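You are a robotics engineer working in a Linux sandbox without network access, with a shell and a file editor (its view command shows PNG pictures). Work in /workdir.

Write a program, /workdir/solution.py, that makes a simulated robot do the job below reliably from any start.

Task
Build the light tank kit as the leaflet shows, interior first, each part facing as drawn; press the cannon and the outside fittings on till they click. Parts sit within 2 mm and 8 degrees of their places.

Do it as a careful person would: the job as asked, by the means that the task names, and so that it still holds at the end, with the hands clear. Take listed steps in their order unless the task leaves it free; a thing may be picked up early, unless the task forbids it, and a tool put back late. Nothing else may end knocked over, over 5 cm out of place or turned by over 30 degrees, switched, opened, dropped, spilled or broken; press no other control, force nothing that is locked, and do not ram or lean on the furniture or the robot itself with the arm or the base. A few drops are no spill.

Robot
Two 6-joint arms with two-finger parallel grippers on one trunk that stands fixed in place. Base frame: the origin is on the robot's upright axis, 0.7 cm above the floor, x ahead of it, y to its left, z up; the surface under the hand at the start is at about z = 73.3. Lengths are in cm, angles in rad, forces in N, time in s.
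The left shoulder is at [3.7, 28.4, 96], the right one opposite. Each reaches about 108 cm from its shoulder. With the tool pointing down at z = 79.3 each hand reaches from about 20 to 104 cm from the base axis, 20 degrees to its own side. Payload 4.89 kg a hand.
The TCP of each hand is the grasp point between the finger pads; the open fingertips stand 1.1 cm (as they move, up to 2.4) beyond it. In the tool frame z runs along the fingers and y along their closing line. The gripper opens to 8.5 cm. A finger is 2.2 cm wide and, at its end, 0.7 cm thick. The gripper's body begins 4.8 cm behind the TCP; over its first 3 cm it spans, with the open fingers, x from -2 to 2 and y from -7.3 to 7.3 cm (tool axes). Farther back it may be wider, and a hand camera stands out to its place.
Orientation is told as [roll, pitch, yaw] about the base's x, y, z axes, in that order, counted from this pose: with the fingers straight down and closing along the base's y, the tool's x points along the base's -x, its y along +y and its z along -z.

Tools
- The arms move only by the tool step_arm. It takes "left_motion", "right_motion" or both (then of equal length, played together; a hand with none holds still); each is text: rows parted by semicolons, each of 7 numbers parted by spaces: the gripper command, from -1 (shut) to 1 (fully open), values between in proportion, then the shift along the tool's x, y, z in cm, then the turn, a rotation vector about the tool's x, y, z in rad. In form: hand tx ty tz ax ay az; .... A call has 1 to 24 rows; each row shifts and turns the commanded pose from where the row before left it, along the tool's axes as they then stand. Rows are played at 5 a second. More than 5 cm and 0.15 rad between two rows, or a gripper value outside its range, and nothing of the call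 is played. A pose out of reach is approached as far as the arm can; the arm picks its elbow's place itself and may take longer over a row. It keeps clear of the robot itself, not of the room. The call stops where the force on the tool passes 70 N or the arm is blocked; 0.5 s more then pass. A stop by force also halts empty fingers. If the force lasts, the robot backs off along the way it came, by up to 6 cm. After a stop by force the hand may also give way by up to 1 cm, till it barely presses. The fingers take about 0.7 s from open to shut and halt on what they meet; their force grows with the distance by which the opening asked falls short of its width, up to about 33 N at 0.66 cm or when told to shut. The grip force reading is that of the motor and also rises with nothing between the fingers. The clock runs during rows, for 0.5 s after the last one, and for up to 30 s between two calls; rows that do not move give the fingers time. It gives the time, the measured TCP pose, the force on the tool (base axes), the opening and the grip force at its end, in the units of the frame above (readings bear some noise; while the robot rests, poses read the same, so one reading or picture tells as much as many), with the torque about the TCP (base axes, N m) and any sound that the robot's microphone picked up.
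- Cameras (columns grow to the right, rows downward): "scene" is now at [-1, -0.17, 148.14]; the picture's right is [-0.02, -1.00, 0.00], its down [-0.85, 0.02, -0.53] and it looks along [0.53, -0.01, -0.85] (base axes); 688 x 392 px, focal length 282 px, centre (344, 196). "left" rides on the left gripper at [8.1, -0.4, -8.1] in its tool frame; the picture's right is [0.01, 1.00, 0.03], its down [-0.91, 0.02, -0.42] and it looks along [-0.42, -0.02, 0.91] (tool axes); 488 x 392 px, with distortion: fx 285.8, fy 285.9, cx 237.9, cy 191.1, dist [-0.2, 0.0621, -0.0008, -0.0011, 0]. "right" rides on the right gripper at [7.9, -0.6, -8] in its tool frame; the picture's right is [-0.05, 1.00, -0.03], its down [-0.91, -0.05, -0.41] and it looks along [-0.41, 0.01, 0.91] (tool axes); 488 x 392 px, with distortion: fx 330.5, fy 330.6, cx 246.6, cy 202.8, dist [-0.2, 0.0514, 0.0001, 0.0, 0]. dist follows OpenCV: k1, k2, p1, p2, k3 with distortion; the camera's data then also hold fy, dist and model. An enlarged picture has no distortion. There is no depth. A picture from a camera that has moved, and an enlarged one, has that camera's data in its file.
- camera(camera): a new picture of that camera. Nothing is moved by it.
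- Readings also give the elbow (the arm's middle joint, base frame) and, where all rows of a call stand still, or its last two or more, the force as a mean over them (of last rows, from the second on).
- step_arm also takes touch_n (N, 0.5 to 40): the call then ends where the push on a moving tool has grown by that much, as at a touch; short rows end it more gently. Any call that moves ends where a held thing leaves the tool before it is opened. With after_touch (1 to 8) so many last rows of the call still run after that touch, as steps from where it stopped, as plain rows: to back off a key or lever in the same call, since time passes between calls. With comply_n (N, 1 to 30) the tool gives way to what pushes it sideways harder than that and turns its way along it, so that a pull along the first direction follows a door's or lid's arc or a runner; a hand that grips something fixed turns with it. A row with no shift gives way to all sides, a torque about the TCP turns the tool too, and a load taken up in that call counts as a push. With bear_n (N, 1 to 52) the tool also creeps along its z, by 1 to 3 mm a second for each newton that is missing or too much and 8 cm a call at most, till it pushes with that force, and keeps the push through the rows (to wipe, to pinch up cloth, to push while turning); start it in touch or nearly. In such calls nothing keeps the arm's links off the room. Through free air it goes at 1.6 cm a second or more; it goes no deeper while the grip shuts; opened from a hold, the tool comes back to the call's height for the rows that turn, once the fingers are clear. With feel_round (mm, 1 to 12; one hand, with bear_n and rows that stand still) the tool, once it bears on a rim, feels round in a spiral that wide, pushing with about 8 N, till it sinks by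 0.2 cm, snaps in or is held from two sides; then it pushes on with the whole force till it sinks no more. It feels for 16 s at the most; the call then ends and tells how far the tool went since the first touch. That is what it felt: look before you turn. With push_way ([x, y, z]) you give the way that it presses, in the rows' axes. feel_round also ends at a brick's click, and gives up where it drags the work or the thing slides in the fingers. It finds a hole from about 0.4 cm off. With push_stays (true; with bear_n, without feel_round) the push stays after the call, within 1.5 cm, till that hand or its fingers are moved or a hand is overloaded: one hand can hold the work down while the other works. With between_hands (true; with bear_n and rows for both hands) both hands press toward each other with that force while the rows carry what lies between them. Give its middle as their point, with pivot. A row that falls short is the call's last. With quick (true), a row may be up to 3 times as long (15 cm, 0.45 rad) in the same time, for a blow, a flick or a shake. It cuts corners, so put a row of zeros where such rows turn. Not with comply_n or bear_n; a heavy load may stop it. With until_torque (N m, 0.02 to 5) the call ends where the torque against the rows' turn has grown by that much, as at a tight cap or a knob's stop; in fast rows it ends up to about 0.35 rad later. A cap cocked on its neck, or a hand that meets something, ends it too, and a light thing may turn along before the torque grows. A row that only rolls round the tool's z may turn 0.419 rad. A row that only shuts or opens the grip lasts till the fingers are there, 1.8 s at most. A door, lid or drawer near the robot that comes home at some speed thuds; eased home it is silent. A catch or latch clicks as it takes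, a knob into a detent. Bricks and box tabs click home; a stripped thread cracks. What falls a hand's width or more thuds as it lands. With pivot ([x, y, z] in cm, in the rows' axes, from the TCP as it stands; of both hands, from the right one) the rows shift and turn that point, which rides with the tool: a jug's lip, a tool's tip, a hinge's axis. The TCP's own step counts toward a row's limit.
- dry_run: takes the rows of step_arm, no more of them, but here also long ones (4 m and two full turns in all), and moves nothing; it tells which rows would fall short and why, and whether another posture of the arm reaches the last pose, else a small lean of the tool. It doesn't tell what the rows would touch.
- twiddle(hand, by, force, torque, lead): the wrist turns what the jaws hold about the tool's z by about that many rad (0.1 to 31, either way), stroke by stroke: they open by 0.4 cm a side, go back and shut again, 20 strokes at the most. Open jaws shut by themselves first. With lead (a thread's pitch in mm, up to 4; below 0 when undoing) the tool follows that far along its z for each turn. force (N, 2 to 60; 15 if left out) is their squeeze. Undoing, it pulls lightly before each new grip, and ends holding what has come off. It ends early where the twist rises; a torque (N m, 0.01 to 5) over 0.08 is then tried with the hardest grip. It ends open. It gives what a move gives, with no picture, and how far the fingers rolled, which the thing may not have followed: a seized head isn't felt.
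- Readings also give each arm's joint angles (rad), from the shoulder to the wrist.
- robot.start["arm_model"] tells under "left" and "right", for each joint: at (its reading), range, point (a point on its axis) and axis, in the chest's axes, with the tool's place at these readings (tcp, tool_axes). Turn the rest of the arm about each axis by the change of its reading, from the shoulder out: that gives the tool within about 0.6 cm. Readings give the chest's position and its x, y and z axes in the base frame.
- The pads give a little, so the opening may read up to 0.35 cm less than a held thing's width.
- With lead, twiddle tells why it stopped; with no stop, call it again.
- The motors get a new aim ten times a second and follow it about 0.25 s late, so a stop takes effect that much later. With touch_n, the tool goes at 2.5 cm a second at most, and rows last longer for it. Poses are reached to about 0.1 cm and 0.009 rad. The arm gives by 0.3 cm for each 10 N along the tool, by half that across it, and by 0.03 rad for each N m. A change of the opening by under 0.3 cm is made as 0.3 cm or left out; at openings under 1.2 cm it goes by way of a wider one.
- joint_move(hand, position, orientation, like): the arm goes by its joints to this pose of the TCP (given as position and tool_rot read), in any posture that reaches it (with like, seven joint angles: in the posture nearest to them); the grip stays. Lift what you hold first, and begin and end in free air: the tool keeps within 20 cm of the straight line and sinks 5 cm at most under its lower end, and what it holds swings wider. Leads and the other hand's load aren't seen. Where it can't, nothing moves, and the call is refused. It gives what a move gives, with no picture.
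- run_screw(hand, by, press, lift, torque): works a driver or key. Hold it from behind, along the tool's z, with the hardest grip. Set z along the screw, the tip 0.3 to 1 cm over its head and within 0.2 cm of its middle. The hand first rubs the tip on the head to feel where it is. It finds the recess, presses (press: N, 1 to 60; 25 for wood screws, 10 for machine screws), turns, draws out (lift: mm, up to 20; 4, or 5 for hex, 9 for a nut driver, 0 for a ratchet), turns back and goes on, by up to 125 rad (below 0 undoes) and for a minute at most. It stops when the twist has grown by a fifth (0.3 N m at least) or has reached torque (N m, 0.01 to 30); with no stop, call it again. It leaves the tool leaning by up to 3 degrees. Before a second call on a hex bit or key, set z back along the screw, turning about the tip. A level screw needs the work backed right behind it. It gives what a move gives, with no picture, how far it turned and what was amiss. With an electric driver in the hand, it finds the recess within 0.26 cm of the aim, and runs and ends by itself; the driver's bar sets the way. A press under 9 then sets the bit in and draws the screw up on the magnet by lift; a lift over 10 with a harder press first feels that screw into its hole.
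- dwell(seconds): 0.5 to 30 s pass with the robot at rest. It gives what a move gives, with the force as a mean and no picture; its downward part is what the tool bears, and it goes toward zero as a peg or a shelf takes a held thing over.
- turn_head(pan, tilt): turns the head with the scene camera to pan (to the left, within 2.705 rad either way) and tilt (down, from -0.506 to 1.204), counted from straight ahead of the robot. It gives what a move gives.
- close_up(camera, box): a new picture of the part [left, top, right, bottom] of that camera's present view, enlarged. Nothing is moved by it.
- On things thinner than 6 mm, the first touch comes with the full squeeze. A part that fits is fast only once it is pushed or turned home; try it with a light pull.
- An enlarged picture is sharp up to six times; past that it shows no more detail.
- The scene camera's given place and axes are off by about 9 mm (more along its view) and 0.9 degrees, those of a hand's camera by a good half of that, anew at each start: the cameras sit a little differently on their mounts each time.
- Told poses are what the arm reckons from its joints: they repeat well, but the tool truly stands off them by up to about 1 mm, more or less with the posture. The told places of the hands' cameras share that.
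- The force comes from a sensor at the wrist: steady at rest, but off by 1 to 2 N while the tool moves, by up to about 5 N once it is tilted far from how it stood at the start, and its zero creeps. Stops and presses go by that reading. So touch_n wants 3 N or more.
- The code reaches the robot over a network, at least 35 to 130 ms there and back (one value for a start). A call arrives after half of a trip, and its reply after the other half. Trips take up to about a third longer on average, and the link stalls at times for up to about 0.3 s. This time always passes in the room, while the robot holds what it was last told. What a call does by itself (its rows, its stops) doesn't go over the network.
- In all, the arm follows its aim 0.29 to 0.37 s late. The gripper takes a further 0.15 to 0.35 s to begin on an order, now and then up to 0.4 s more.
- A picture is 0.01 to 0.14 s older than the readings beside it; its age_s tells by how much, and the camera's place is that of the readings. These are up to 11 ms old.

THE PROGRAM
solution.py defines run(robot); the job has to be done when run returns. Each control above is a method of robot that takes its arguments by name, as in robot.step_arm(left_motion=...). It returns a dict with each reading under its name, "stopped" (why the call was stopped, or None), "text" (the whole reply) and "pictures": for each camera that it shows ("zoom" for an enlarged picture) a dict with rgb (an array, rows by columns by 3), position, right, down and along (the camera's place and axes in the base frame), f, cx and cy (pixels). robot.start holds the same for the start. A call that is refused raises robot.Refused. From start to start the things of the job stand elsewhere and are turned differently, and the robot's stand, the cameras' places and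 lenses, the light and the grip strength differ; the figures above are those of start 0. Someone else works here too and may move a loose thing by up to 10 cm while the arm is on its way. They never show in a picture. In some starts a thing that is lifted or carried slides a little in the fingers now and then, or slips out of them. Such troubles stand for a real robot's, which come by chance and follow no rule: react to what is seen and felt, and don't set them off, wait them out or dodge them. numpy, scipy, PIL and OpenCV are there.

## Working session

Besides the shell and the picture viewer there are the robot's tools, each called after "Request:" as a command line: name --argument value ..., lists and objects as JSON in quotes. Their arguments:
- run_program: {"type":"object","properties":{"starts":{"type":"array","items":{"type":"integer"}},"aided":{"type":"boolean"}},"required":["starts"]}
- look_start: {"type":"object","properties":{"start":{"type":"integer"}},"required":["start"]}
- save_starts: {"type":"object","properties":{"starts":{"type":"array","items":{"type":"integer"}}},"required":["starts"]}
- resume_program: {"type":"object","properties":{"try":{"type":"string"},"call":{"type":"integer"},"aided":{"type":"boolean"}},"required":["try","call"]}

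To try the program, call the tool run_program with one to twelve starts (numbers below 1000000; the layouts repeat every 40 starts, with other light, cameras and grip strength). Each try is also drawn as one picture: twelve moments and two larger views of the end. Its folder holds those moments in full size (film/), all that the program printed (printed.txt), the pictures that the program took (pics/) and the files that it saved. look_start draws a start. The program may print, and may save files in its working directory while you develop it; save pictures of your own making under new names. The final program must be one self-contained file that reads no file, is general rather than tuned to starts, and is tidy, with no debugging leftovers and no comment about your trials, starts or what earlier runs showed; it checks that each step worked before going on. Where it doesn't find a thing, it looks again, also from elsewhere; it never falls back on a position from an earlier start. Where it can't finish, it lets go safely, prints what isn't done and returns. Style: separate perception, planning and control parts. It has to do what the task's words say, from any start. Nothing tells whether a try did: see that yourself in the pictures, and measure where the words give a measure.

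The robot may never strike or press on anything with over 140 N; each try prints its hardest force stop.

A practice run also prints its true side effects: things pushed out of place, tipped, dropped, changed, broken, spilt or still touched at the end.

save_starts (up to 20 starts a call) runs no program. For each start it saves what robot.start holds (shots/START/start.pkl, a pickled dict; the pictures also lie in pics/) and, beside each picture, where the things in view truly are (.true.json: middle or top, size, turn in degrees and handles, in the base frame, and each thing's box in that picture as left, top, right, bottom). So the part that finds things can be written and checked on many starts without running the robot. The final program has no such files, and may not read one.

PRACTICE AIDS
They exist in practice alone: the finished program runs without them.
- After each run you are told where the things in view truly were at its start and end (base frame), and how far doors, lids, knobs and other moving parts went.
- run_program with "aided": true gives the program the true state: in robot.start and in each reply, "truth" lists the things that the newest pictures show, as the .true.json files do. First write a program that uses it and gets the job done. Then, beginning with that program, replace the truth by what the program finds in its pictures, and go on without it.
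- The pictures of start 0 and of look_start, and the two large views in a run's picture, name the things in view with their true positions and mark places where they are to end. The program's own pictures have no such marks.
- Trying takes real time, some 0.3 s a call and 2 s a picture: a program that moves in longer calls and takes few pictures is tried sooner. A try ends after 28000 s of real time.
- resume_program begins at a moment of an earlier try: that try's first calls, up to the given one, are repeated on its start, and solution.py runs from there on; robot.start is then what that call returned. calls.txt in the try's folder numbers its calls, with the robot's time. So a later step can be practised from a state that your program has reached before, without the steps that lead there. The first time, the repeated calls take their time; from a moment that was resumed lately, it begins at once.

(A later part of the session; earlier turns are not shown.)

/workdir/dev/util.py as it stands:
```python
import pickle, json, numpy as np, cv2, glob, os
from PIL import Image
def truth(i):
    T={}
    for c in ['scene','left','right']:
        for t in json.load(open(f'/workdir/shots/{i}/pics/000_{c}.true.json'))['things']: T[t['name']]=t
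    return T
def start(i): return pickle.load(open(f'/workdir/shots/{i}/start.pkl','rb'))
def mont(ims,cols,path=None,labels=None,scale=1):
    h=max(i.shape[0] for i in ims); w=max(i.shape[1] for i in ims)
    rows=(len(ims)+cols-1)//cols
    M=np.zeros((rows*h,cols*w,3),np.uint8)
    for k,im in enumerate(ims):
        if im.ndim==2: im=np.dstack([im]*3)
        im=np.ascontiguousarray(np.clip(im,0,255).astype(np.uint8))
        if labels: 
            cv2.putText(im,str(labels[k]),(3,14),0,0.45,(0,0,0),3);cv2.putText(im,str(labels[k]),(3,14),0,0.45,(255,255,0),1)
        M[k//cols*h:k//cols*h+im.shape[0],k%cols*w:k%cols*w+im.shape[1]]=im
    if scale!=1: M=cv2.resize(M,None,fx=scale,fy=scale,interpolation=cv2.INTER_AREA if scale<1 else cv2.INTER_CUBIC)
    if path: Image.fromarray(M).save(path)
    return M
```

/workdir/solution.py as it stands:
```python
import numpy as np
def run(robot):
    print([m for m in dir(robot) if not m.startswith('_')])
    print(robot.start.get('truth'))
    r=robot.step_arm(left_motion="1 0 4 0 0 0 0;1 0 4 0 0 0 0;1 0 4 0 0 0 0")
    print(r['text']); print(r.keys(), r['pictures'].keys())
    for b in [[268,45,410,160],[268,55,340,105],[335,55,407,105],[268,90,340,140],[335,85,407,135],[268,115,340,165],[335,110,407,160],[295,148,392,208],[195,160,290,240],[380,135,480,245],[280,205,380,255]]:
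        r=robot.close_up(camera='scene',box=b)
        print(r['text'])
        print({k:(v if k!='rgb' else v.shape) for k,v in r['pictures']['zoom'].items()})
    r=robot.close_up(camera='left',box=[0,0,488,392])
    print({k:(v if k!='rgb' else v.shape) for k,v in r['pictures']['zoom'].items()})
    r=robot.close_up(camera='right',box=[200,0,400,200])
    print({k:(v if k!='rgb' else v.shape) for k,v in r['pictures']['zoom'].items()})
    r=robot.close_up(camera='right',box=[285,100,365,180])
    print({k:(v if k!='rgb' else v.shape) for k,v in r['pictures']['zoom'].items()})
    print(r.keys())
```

View /workdir/dev/v/a.png

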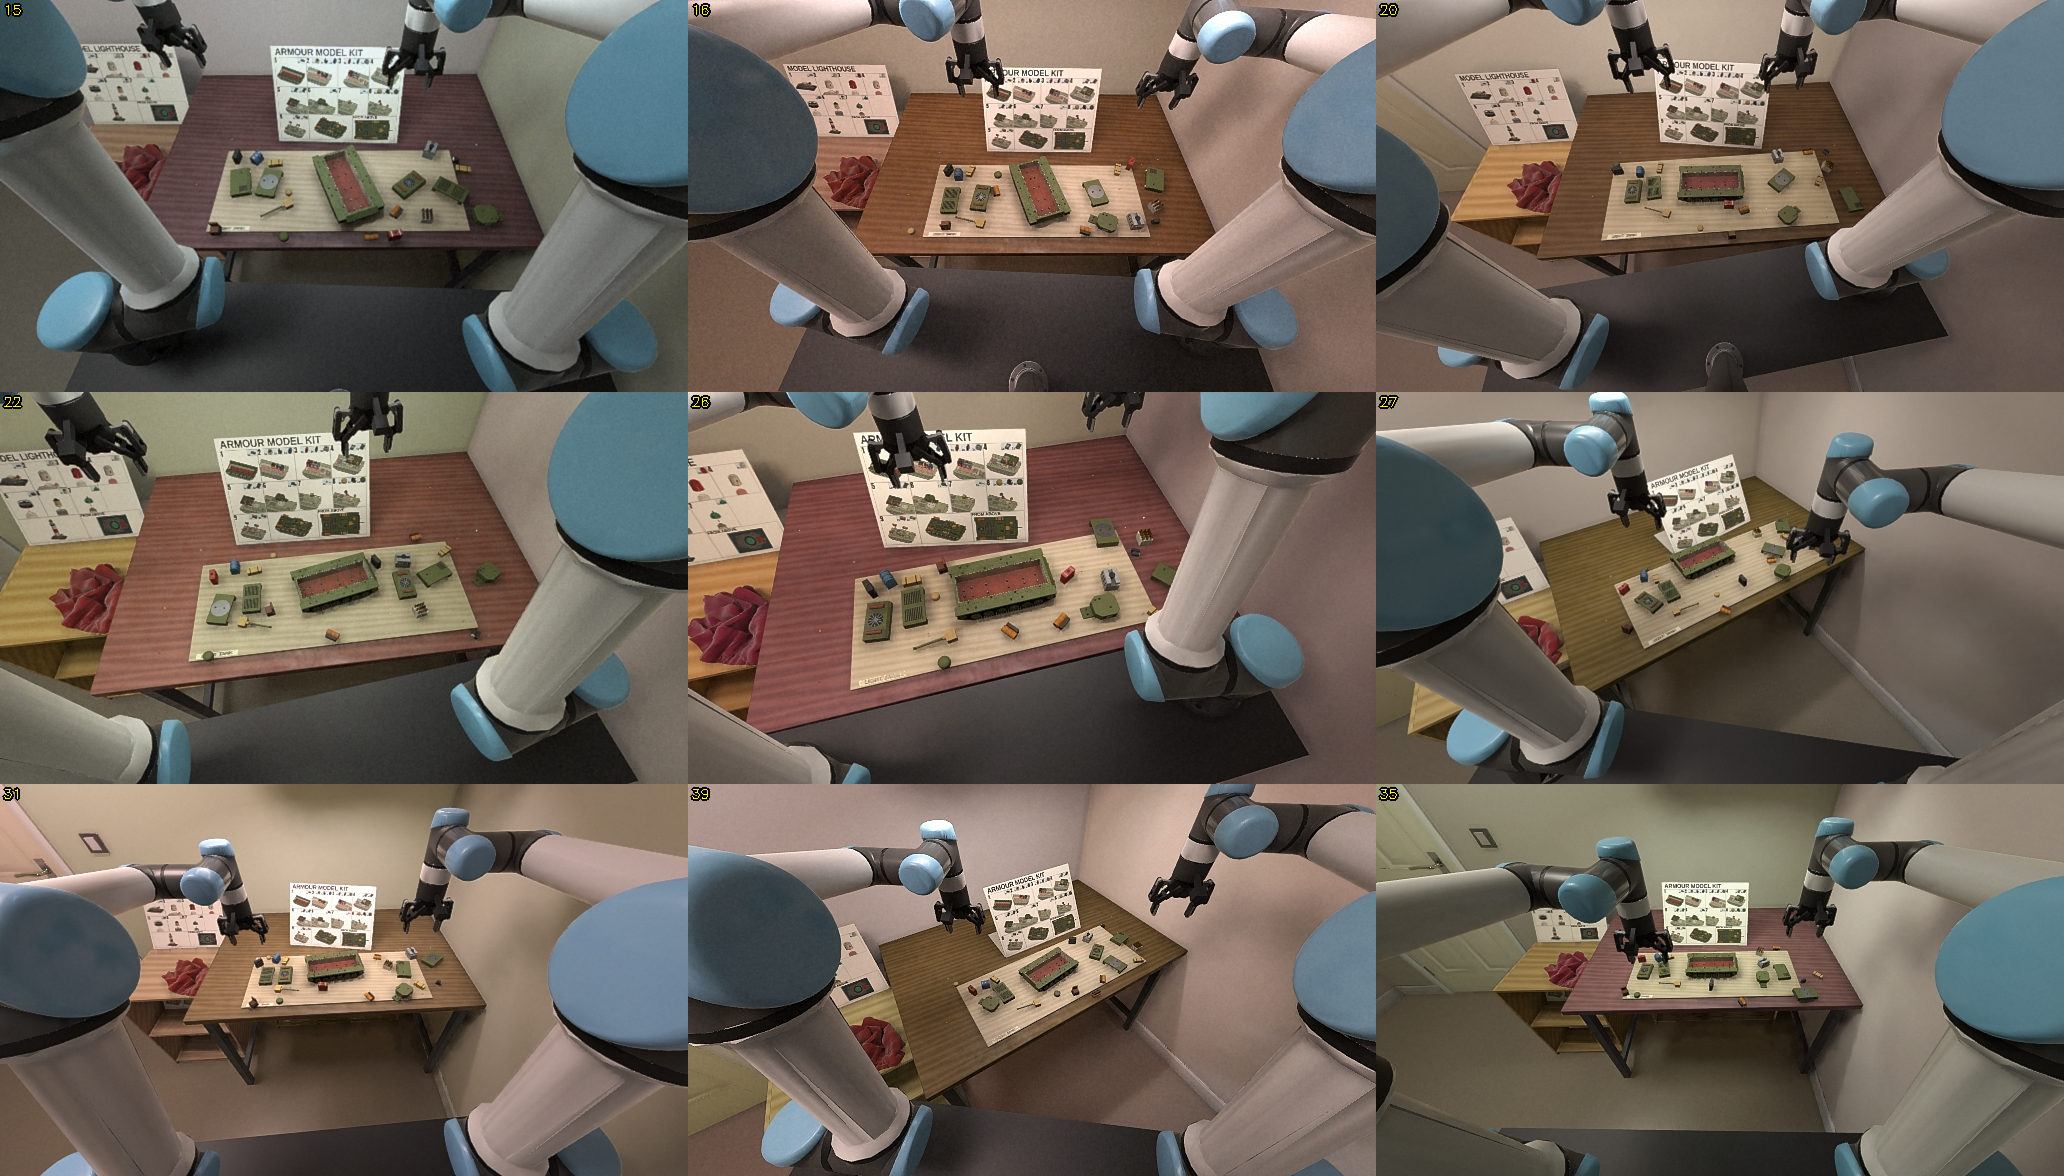

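```bash
cd /workdir
cat > dev/base0.py <<'E'
import numpy as np, cv2, pickle, time
from scipy.spatial.transform import Rotation as Rot
DOWN=np.diag([-1.,1,-1])
def pose(R=None,p=(0,0,0)):
    T=np.eye(4)
    if R is not None: T[:3,:3]=R
    T[:3,3]=p; return T
def rv(v): return Rot.from_rotvec(v).as_matrix()
def rz(a): return rv([0,0,a])
def ry(a): return rv([0,a,0])
def rx(a): return rv([a,0,0])
inv=np.linalg.inv
def campose(p):
    R=np.c_[p['right'],p['down'],p['along']]; u,_,vt=np.linalg.svd(R)
    return pose(u@vt,p['position'])
def ik(side,T):
    s=1 if side=='left' else -1
    z=T[:3,2]; W=T[:3,3]-24.2*z; d=W-np.array([6,42*s,96.]); r=np.hypot(d[0],d[1])
    if r<15: return None
    az=np.arctan2(d[1],d[0])+s*np.arcsin(13.4/r)
    u=np.array([np.cos(az),np.sin(az),0]); v=np.array([-u[1],u[0],0])
    w=np.cross(z,v); w/=np.linalg.norm(w)
    P=d-10*w; a,b=P@u,P[2]; c=(a*a+b*b-42.5**2-39.2**2)/(2*42.5*39.2)
    if abs(c)>0.995: return None
    roll=np.arctan2(np.cross(w,-T[:3,0])@-z,w@-T[:3,0])
    return az,np.arccos(c),roll
class Bot:
    def __init__(s,robot):
        s.r=robot; s.last=robot.start; s.grip={'left':1,'right':1}; s.log=[]
        s.mount={k:inv(s.T(k))@campose(robot.start['pictures'][k]) for k in ('left','right')}
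    def T(s,k): return pose(Rot.from_euler('xyz',s.last[k+'_tool_rot']).as_matrix()@DOWN,s.last[k+'_position'])
    def rows(s,k,rows,**kw):
        for i in range(0,len(rows),24):
            s.last=s.r.step_arm(**{k+'_motion':';'.join(' '.join('%.4f'%x for x in r) for r in rows[i:i+24])},**kw)
            if s.last['stopped']: print('STOP',s.last['stopped']); break
        return s.last
    def go(s,k,*goals,step=4.,turn=.14,rest=2,**kw):
        A=s.T(k); rows=[]
        for B in goals:
            def split(T):
                z=T[:3,2]; ax=np.cross([0,0,-1.],z); n=np.linalg.norm(ax)
                t=ax/max(n,1e-9)*np.arctan2(n,-z[2]); M=rv(-t)@T[:3,:3]@DOWN
                yaw=np.arctan2(M[1,0],M[0,0]); q=ik(k,T)
                if q: yaw+=2*np.pi*round((q[0]+q[2]-yaw)/(2*np.pi))
                return t,yaw
            (ta,ya),(tb,yb)=split(A),split(B)
            n=int(np.ceil(max(np.linalg.norm(B[:3,3]-A[:3,3])/step,(abs(yb-ya)+np.linalg.norm(tb-ta))/turn,1e-6)))
            P=A
            for i in range(1,n+1):
                f=i/n; Q=pose(rv(ta+(tb-ta)*f)@rz(ya+(yb-ya)*f)@DOWN,A[:3,3]+(B[:3,3]-A[:3,3])*f)
                D=inv(P)@Q; rows.append([s.grip[k],*D[:3,3],*Rot.from_matrix(D[:3,:3]).as_rotvec()]); P=Q
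            A=B
        rows+=[[s.grip[k],0,0,0,0,0,0]]*rest
        return s.rows(k,rows,**kw)
    def jaws(s,k,w):
        s.grip[k]=float(np.clip(w/8.5*2-1,-1,1)); return s.rows(k,[[s.grip[k],0,0,0,0,0,0]]*3)
    def zoom(s,k,pt,rad,tag):
        p0=s.r.start['pictures'][k]
        C=campose(p0) if k=='scene' else s.T(k)@s.mount[k]
        q=(inv(C)@np.r_[pt,1])[:3]; x=q[:2]/q[2]; r2=x@x
        d=p0.get('dist',[0,0]); g=1+d[0]*r2+d[1]*r2*r2
        u,v=x*g*p0['f']+[p0['cx'],p0['cy']]; h=max(rad/q[2]*p0['f'],33); H,W=p0['rgb'].shape[:2]; w=h*W/H
        box=[int(max(0,u-w)),int(max(0,v-h)),int(min(W,u+w)),int(min(H,v+h))]
        try: p=s.r.close_up(camera=k,box=box)['pictures']['zoom']
        except s.r.Refused as e: print('refused',e,box); return
        p=dict(p,tag=tag,cam=k,box=box,tool=None if k=='scene' else s.T(k),opening=s.last.get(k+'_opening')); s.log.append(p); return p
    def full(s,k,tag):
        p=s.r.camera(camera=k)['pictures'][k]
        p=dict(p,tag=tag,cam=k,tool=None if k=='scene' else s.T(k),opening=s.last.get(k+'_opening')); s.log.append(p); return p
    def viewpose(s,k,pt,yaw,obl,dist,up=0.15):
        "obl: angle of the sight line from the vertical"
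        R=rz(yaw)@ry(-(obl-(0.425-up)))@DOWN
        ray=R@s.mount[k][:3,:3]@np.array([0,-np.sin(up),np.cos(up)])
        return pose(R,np.array(pt)-dist*ray-R@s.mount[k][:3,3])
    def save(s,name='log.pkl'):
        for p in s.log: p.pop('rgb',None)
        pickle.dump(dict(log=s.log,mount=s.mount,truth=s.r.start.get('truth')),open(name,'wb'))
E
cat dev/base0.py > solution.py; cat >> solution.py <<'E'
def run(robot):
    t0=time.time()
    b=Bot(robot); T={t['name']:t for t in robot.start['truth']}
    home={'left':pose(DOWN,[40,40,105]),'right':pose(DOWN,[40,-40,105])}
    for k in home: b.go(k,home[k])
    H=np.array(T['tank lower hull']['centre'])
    extra={'crateL':[51.5,25.7,75],'crateR':[34.8,-27.2,75],'drumA':[31,-6.5,75],'drumB':[64.5,-30.5,74.3]}
    for n,c in extra.items(): T[n]=dict(centre=c,size=[4.5,3,3],yaw=0)
    for k in ('left','right'):
        for yaw,obl,d in [(0,0.1,38),(0,0.75,34),(1.5,0.6,36),(2.2,0.2,40),(-1.5,0.6,36),(-2.2,0.2,40)]:
            V=b.viewpose(k,H,yaw,obl,d)
            r=b.go(k,V); print(k,ik(k,V),r[k+'_joint angles'],np.round(b.T(k)[:3,3]-V[:3,3],2))
            b.zoom(k,H,13,'hull')
            for dy in (-7,7): b.zoom(k,H+[0,dy,0],7,'hull')
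        b.go(k,pose(DOWN,[38,10 if k=='left' else -8,90]))
        for w in (8.5,5,2,0):
            b.jaws(k,w); b.full(k,'fing'); b.zoom(k,b.T(k)[:3,3],1.5+w/2,'fing')
        b.jaws(k,8.5)
        for n,t in T.items():
            c=np.array(t['centre'])
            if 'hull' in n or (c[1]>0)!=(k=='left'): continue
            for yaw,obl in [(0,0.),(0,0.85),(1.9,0.8),(-1.9,0.8)]:
                V=b.viewpose(k,c,yaw,obl,27)
                if c[0]>55 and abs(V[1,3]-24*V[1,2])<30 and yaw: V=b.viewpose(k,c,yaw*.55,obl,27)
                q=ik(k,V)
                if q is None or abs(q[2])>2.95: print('skip',n,yaw); continue
                A=b.T(k); A[2,3]=max(A[2,3],93); B=V.copy(); B[2,3]=max(B[2,3],93)
                b.go(k,A,B,V); b.zoom(k,c,np.linalg.norm(t['size'])/2*.9+.6,n)
        A=b.T(k); A[2,3]=105
        b.go(k,A,home[k])
        print(time.time()-t0)
    b.save()
E
```

```text
(no output)
```

Request:
run_program --starts '[0]' --aided true

```text
start 0: the program ran to its end; ended at 511 s after 252 calls; force stops 0; side effects: none; picture: runs/004_start0/film.png
truly, at the start (base frame, cm): tank lower hull middle [49.2, -0.6, 76.8], turned -86.0 degrees; model gearbox middle [50.2, 32.8, 75.9], turned -84.0 degrees; model seat middle [30.0, 13.0, 76.1], turned -64.0 degrees; shell bin middle [59.2, -27.7, 76.0], turned -26.0 degrees; model engine middle [57.5, -17.7, 76.0], turned 92.0 degrees; model radiator middle [51.7, 37.8, 76.0], turned 35.0 degrees; model fuel cell middle [34.3, 2.2, 75.9], turned 118.0 degrees; tank nose deck middle [39.3, 35.1, 75.4], turned -107.0 degrees; tank turret deck middle [48.4, -23.5, 75.4], turned 162.0 degrees; tank grille deck middle [43.6, 24.1, 75.1], turned -109.0 degrees; tank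 exhaust deck middle [42.9, -33.9, 75.5], turned 167.0 degrees; tank turret middle [33.3, -18.0, 75.9], turned 131.0 degrees; model cannon middle [34.5, 24.3, 75.1], turned 84.0 degrees; tank cupola middle [69.3, 34.2, 74.1], turned -116.0 degrees; model searchlight middle [50.6, -40.0, 74.4], turned -2.0 degrees; round tank hatch middle [38.2, 19.3, 74.8], turned 12.0 degrees
truly, at the end (base frame, cm): tank lower hull middle [49.2, -0.6, 76.8], turned -86.0 degrees; model gearbox middle [50.2, 32.8, 75.9], turned -84.0 degrees; model seat middle [30.0, 13.0, 76.1], turned -64.0 degrees; shell bin middle [59.2, -27.7, 76.0], turned -26.0 degrees; model engine middle [57.5, -17.7, 76.0], turned 92.0 degrees; model radiator middle [51.7, 37.8, 76.0], turned 35.0 degrees; model fuel cell middle [34.3, 2.2, 75.9], turned 118.0 degrees; tank nose deck middle [39.3, 35.1, 75.4], turned -107.0 degrees; tank turret deck middle [48.4, -23.5, 75.4], turned 162.0 degrees; tank grille deck middle [43.6, 24.1, 75.1], turned -109.0 degrees; tank exhaust deck middle [42.9, -33.9, 75.5], turned 167.0 degrees; tank turret middle [33.3, -18.0, 75.9], turned 131.0 degrees; model cannon middle [34.5, 24.3, 75.1], turned 84.0 degrees; tank cupola middle [69.3, 34.2, 74.1], turned -116.0 degrees; model searchlight middle [50.6, -40.0, 74.4], turned -2.0 degrees; round tank hatch middle [38.2, 19.3, 74.8], turned 12.0 degrees
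1.489, 0.475] [-0.06  0.06 -0.04]
left (np.float64(-0.8309280729051624), np.float64(2.131700046746035), np.float64(0.7723282003564194)) [0.829, 0.047, 0.0, 2.131, 2.513, 1.915, 0.77] [0.06 0.06 0.06]
left (np.float64(-0.7969765781464389), np.float64(1.1352417734118287), np.float64(2.323745089668649)) [0.796, 0.576, 0.0, 1.134, 1.491, 1.813, 2.328] [ 0.04  0.07 -0.06]
left (np.float64(-0.574505649026465), np.float64(1.5186699806455584), np.float64(2.775447699508585)) [0.574, 0.229, 0.0, 1.517, 1.815, 1.541, 2.772] [-0.01 -0.09  0.04]
left (np.float64(-0.2391265328868994), np.float64(1.9331779888678085), np.float64(-1.244911801787481)) [0.239, 0.042, 0.0, 1.934, 2.079, 1.264, -1.241] [-0.08  0.04  0.03]
left (np.float64(-0.5700897463850579), np.float64(1.4269137513847272), np.float64(-1.6300765124977235)) [0.572, 0.286, 0.0, 1.428, 1.717, 1.649, -1.625] [-0.   -0.   -0.03]
skip tank nose deck 0
157.33123922348022
right (np.float64(0.48092713934483816), np.float64(1.3425892080939015), np.float64(-0.4746426248289288)) [0.483, 0.358, 0.0, 1.342, 1.545, 1.494, 0.475] [-0.    0.03 -0.06]
right (np.float64(0.8286522063045162), np.float64(2.1193638925339027), np.float64(-0.770044257252552)) [0.827, 0.042, 0.0, 2.119, 2.496, 1.911, 0.77] [-0.   -0.03  0.03]
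right (np.float64(0.229413466354905), np.float64(1.9610407308942104), np.float64(1.2550575060474602)) [0.229, -0.002, 0.0, 1.965, 2.068, 1.258, -1.253] [-0.05  0.03  0.02]
right (np.float64(0.5612862605669741), np.float64(1.4840765735969417), np.float64(1.638904615148212)) [0.562, 0.237, 0.0, 1.478, 1.717, 1.648, -1.635] [ 0.06 -0.02 -0.  ]
right (np.float64(0.7695379302530593), np.float64(1.144227080670361), np.float64(-2.296130443647691)) [0.77, 0.559, 0.0, 1.15, 1.501, 1.815, 2.288] [-0.03 -0.01  0.02]
right (np.float64(0.5310131732036276), np.float64(1.545820928090734), np.float64(-2.732042436426542)) [0.536, 0.197, 0.0, 1.545, 1.81, 1.548, 2.74] [-0.13  0.09  0.07]
STOP stopped in row 18 (right hand): the arm was blocked; the commanded pose is now the measured one
STOP stopped in row 23 (right hand): the arm was blocked; the commanded pose is now the measured one
STOP stopped in row 17 (right hand): the arm was blocked (forearm on something outside); the commanded pose is now the measured one
STOP stopped in row 12 (right hand): the arm was blocked; the commanded pose is now the measured one
STOP stopped in row 15 (right hand): the arm was blocked; the commanded pose is now the measured one
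306.843994140625
```

```bash
cd /workdir; ls runs; ls runs/*4_start0 ; cat runs/*4_start0/printed.txt; df -h . | tail -1
```

```text
003_start0
004_start0
calls.txt
film
film.png
log.pkl
pics
printed.txt
solution.py
left (np.float64(-0.48314355417172483), np.float64(1.3670530584916718), np.float64(0.47683949931697683)) [0.482, 0.342, 0.0, 1.372, 1.56, 1.489, 0.475] [-0.06  0.06 -0.04]
left (np.float64(-0.8309280729051624), np.float64(2.131700046746035), np.float64(0.7723282003564194)) [0.829, 0.047, 0.0, 2.131, 2.513, 1.915, 0.77] [0.06 0.06 0.06]
left (np.float64(-0.7969765781464389), np.float64(1.1352417734118287), np.float64(2.323745089668649)) [0.796, 0.576, 0.0, 1.134, 1.491, 1.813, 2.328] [ 0.04  0.07 -0.06]
left (np.float64(-0.574505649026465), np.float64(1.5186699806455584), np.float64(2.775447699508585)) [0.574, 0.229, 0.0, 1.517, 1.815, 1.541, 2.772] [-0.01 -0.09  0.04]
left (np.float64(-0.2391265328868994), np.float64(1.9331779888678085), np.float64(-1.244911801787481)) [0.239, 0.042, 0.0, 1.934, 2.079, 1.264, -1.241] [-0.08  0.04  0.03]
left (np.float64(-0.5700897463850579), np.float64(1.4269137513847272), np.float64(-1.6300765124977235)) [0.572, 0.286, 0.0, 1.428, 1.717, 1.649, -1.625] [-0.   -0.   -0.03]
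skip tank nose deck 0
157.33123922348022
right (np.float64(0.48092713934483816), np.float64(1.3425892080939015), np.float64(-0.4746426248289288)) [0.483, 0.358, 0.0, 1.342, 1.545, 1.494, 0.475] [-0.    0.03 -0.06]
right (np.float64(0.8286522063045162), np.float64(2.1193638925339027), np.float64(-0.770044257252552)) [0.827, 0.042, 0.0, 2.119, 2.496, 1.911, 0.77] [-0.   -0.03  0.03]
right (np.float64(0.229413466354905), np.float64(1.9610407308942104), np.float64(1.2550575060474602)) [0.229, -0.002, 0.0, 1.965, 2.068, 1.258, -1.253] [-0.05  0.03  0.02]
right (np.float64(0.5612862605669741), np.float64(1.4840765735969417), np.float64(1.638904615148212)) [0.562, 0.237, 0.0, 1.478, 1.717, 1.648, -1.635] [ 0.06 -0.02 -0.  ]
right (np.float64(0.7695379302530593), np.float64(1.144227080670361), np.float64(-2.296130443647691)) [0.77, 0.559, 0.0, 1.15, 1.501, 1.815, 2.288] [-0.03 -0.01  0.02]
right (np.float64(0.5310131732036276), np.float64(1.545820928090734), np.float64(-2.732042436426542)) [0.536, 0.197, 0.0, 1.545, 1.81, 1.548, 2.74] [-0.13  0.09  0.07]
STOP stopped in row 18 (right hand): the arm was blocked; the commanded pose is now the measured one
STOP stopped in row 23 (right hand): the arm was blocked; the commanded pose is now the measured one
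STOP stopped in row 17 (right hand): the arm was blocked (forearm on something outside); the commanded pose is now the measured one
STOP stopped in row 12 (right hand): the arm was blocked; the commanded pose is now the measured one
STOP stopped in row 15 (right hand): the arm was blocked; the commanded pose is now the measured one
306.843994140625
/dev/vda        252G  1.6G   80G   2% /
```

```bash
cd /workdir/dev; cat >> util.py <<'E'
def loadrun(name,pk='log.pkl'):
    d=sorted(glob.glob(f'/workdir/runs/{name}*'))[-1]
    L=pickle.load(open(d+'/'+pk,'rb'))
    f=[x for x in sorted(glob.glob(d+'/pics/*.png'),key=lambda x:int(os.path.basename(x).split('_')[0])) if not os.path.basename(x).startswith('000')]
    assert len(f)==len(L['log']),(len(f),len(L['log']))
    for p,x in zip(L['log'],f): p['rgb']=np.array(Image.open(x).convert('RGB')); p['file']=x
    return L
def gam(im,g=0.7): return (255*(im/255.)**g).astype(np.uint8)
E
python3 -c "
from util import *
L=loadrun('004')['log']
for i,p in enumerate(L): p['i']=i
P=[p for p in L if p['tag'] not in('hull','fing')]
A=[p for p in P if p['cam']=='left']; B=[p for p in P if p['cam']=='right']
print(len(A),len(B))
for n,S in dict(a=A[:16],b=A[16:31],c=A[31:],d=B[:16],e=B[16:]).items():
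    mont([gam(p['rgb']) for p in S],4,f'v/{n}.png',[str(p['i'])+p['tag'] for p in S])
for p in B: print(p['i'],p['tag'],np.round(p['tool'][:3,3],1),np.round(p['tool'][:3,2],2))
"
```

```text
39 36
91 shell bin [ 64.7 -27.7  93.1] [-0.27  0.   -0.96]
92 shell bin [ 50.  -27.6  91.5] [ 0.54 -0.   -0.84]
93 shell bin [ 58.5 -33.4  92.9] [ 0.03  0.35 -0.93]
94 shell bin [ 55.  -20.4  91.9] [ 0.24 -0.43 -0.87]
95 model engine [ 63.  -17.6  93.2] [-0.27  0.   -0.96]
96 model engine [ 48.3 -17.6  91.6] [ 0.54  0.   -0.84]
97 model engine [ 60.1 -25.7  92. ] [-0.16  0.48 -0.86]
98 model engine [ 53.4 -10.4  91.9] [ 0.25 -0.44 -0.86]
99 tank turret deck [ 53.9 -23.4  92.6] [-0.27 -0.   -0.96]
100 tank turret deck [ 39.2 -23.4  91. ] [ 0.54  0.   -0.84]
101 tank turret deck [ 50.9 -31.2  92.9] [-0.15  0.46 -0.87]
102 tank turret deck [ 51.2 -15.6  91.3] [-0.16 -0.48 -0.86]
103 tank exhaust deck [ 48.4 -33.8  92.7] [-0.27  0.   -0.96]
104 tank exhaust deck [ 35.5 -33.8  93. ] [ 0.45 -0.   -0.89]
105 tank exhaust deck [ 42.4 -39.3  92.9] [ 0.02  0.33 -0.94]
106 tank exhaust deck [ 45.6 -25.9  91.5] [-0.16 -0.47 -0.87]
107 tank turret [ 38.9 -18.   93. ] [-0.27  0.   -0.96]
108 tank turret [ 24.  -18.   91.4] [ 0.54 -0.   -0.84]
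109 tank turret [ 36.  -26.   91.8] [-0.16  0.48 -0.86]
110 tank turret [ 36.1 -10.   91.8] [-0.16 -0.48 -0.86]
111 model searchlight [ 56.2 -39.9  91.5] [-0.27  0.   -0.96]
112 model searchlight [ 41.3 -40.   93. ] [ 0.55  0.   -0.84]
113 model searchlight [ 46.2 -42.1  92.8] [ 0.24  0.22 -0.95]
114 model searchlight [ 53.4 -32.1  90.4] [-0.16 -0.47 -0.87]
115 crateR [ 40.4 -27.   92.2] [-0.27 -0.   -0.96]
116 crateR [ 28.2 -27.2  93. ] [ 0.42  0.   -0.91]
117 crateR [ 37.5 -35.2  90.9] [-0.17  0.48 -0.86]
118 crateR [ 37.6 -19.3  90.9] [-0.16 -0.48 -0.86]
119 drumA [36.5 -6.4 92.1] [-0.27  0.   -0.96]
120 drumA [21.8 -6.4 90.5] [ 0.54 -0.   -0.84]
121 drumA [ 33.7 -14.5  91. ] [-0.17  0.48 -0.86]
122 drumA [33.8  1.4 90.9] [-0.16 -0.47 -0.87]
123 drumB [ 70.1 -30.4  91.6] [-0.27 -0.   -0.96]
124 drumB [ 55.3 -30.4  89.8] [ 0.54  0.   -0.84]
125 drumB [ 62.  -34.9  93. ] [ 0.15  0.28 -0.95]
126 drumB [ 60.4 -23.2  90.2] [ 0.25 -0.43 -0.87]
```

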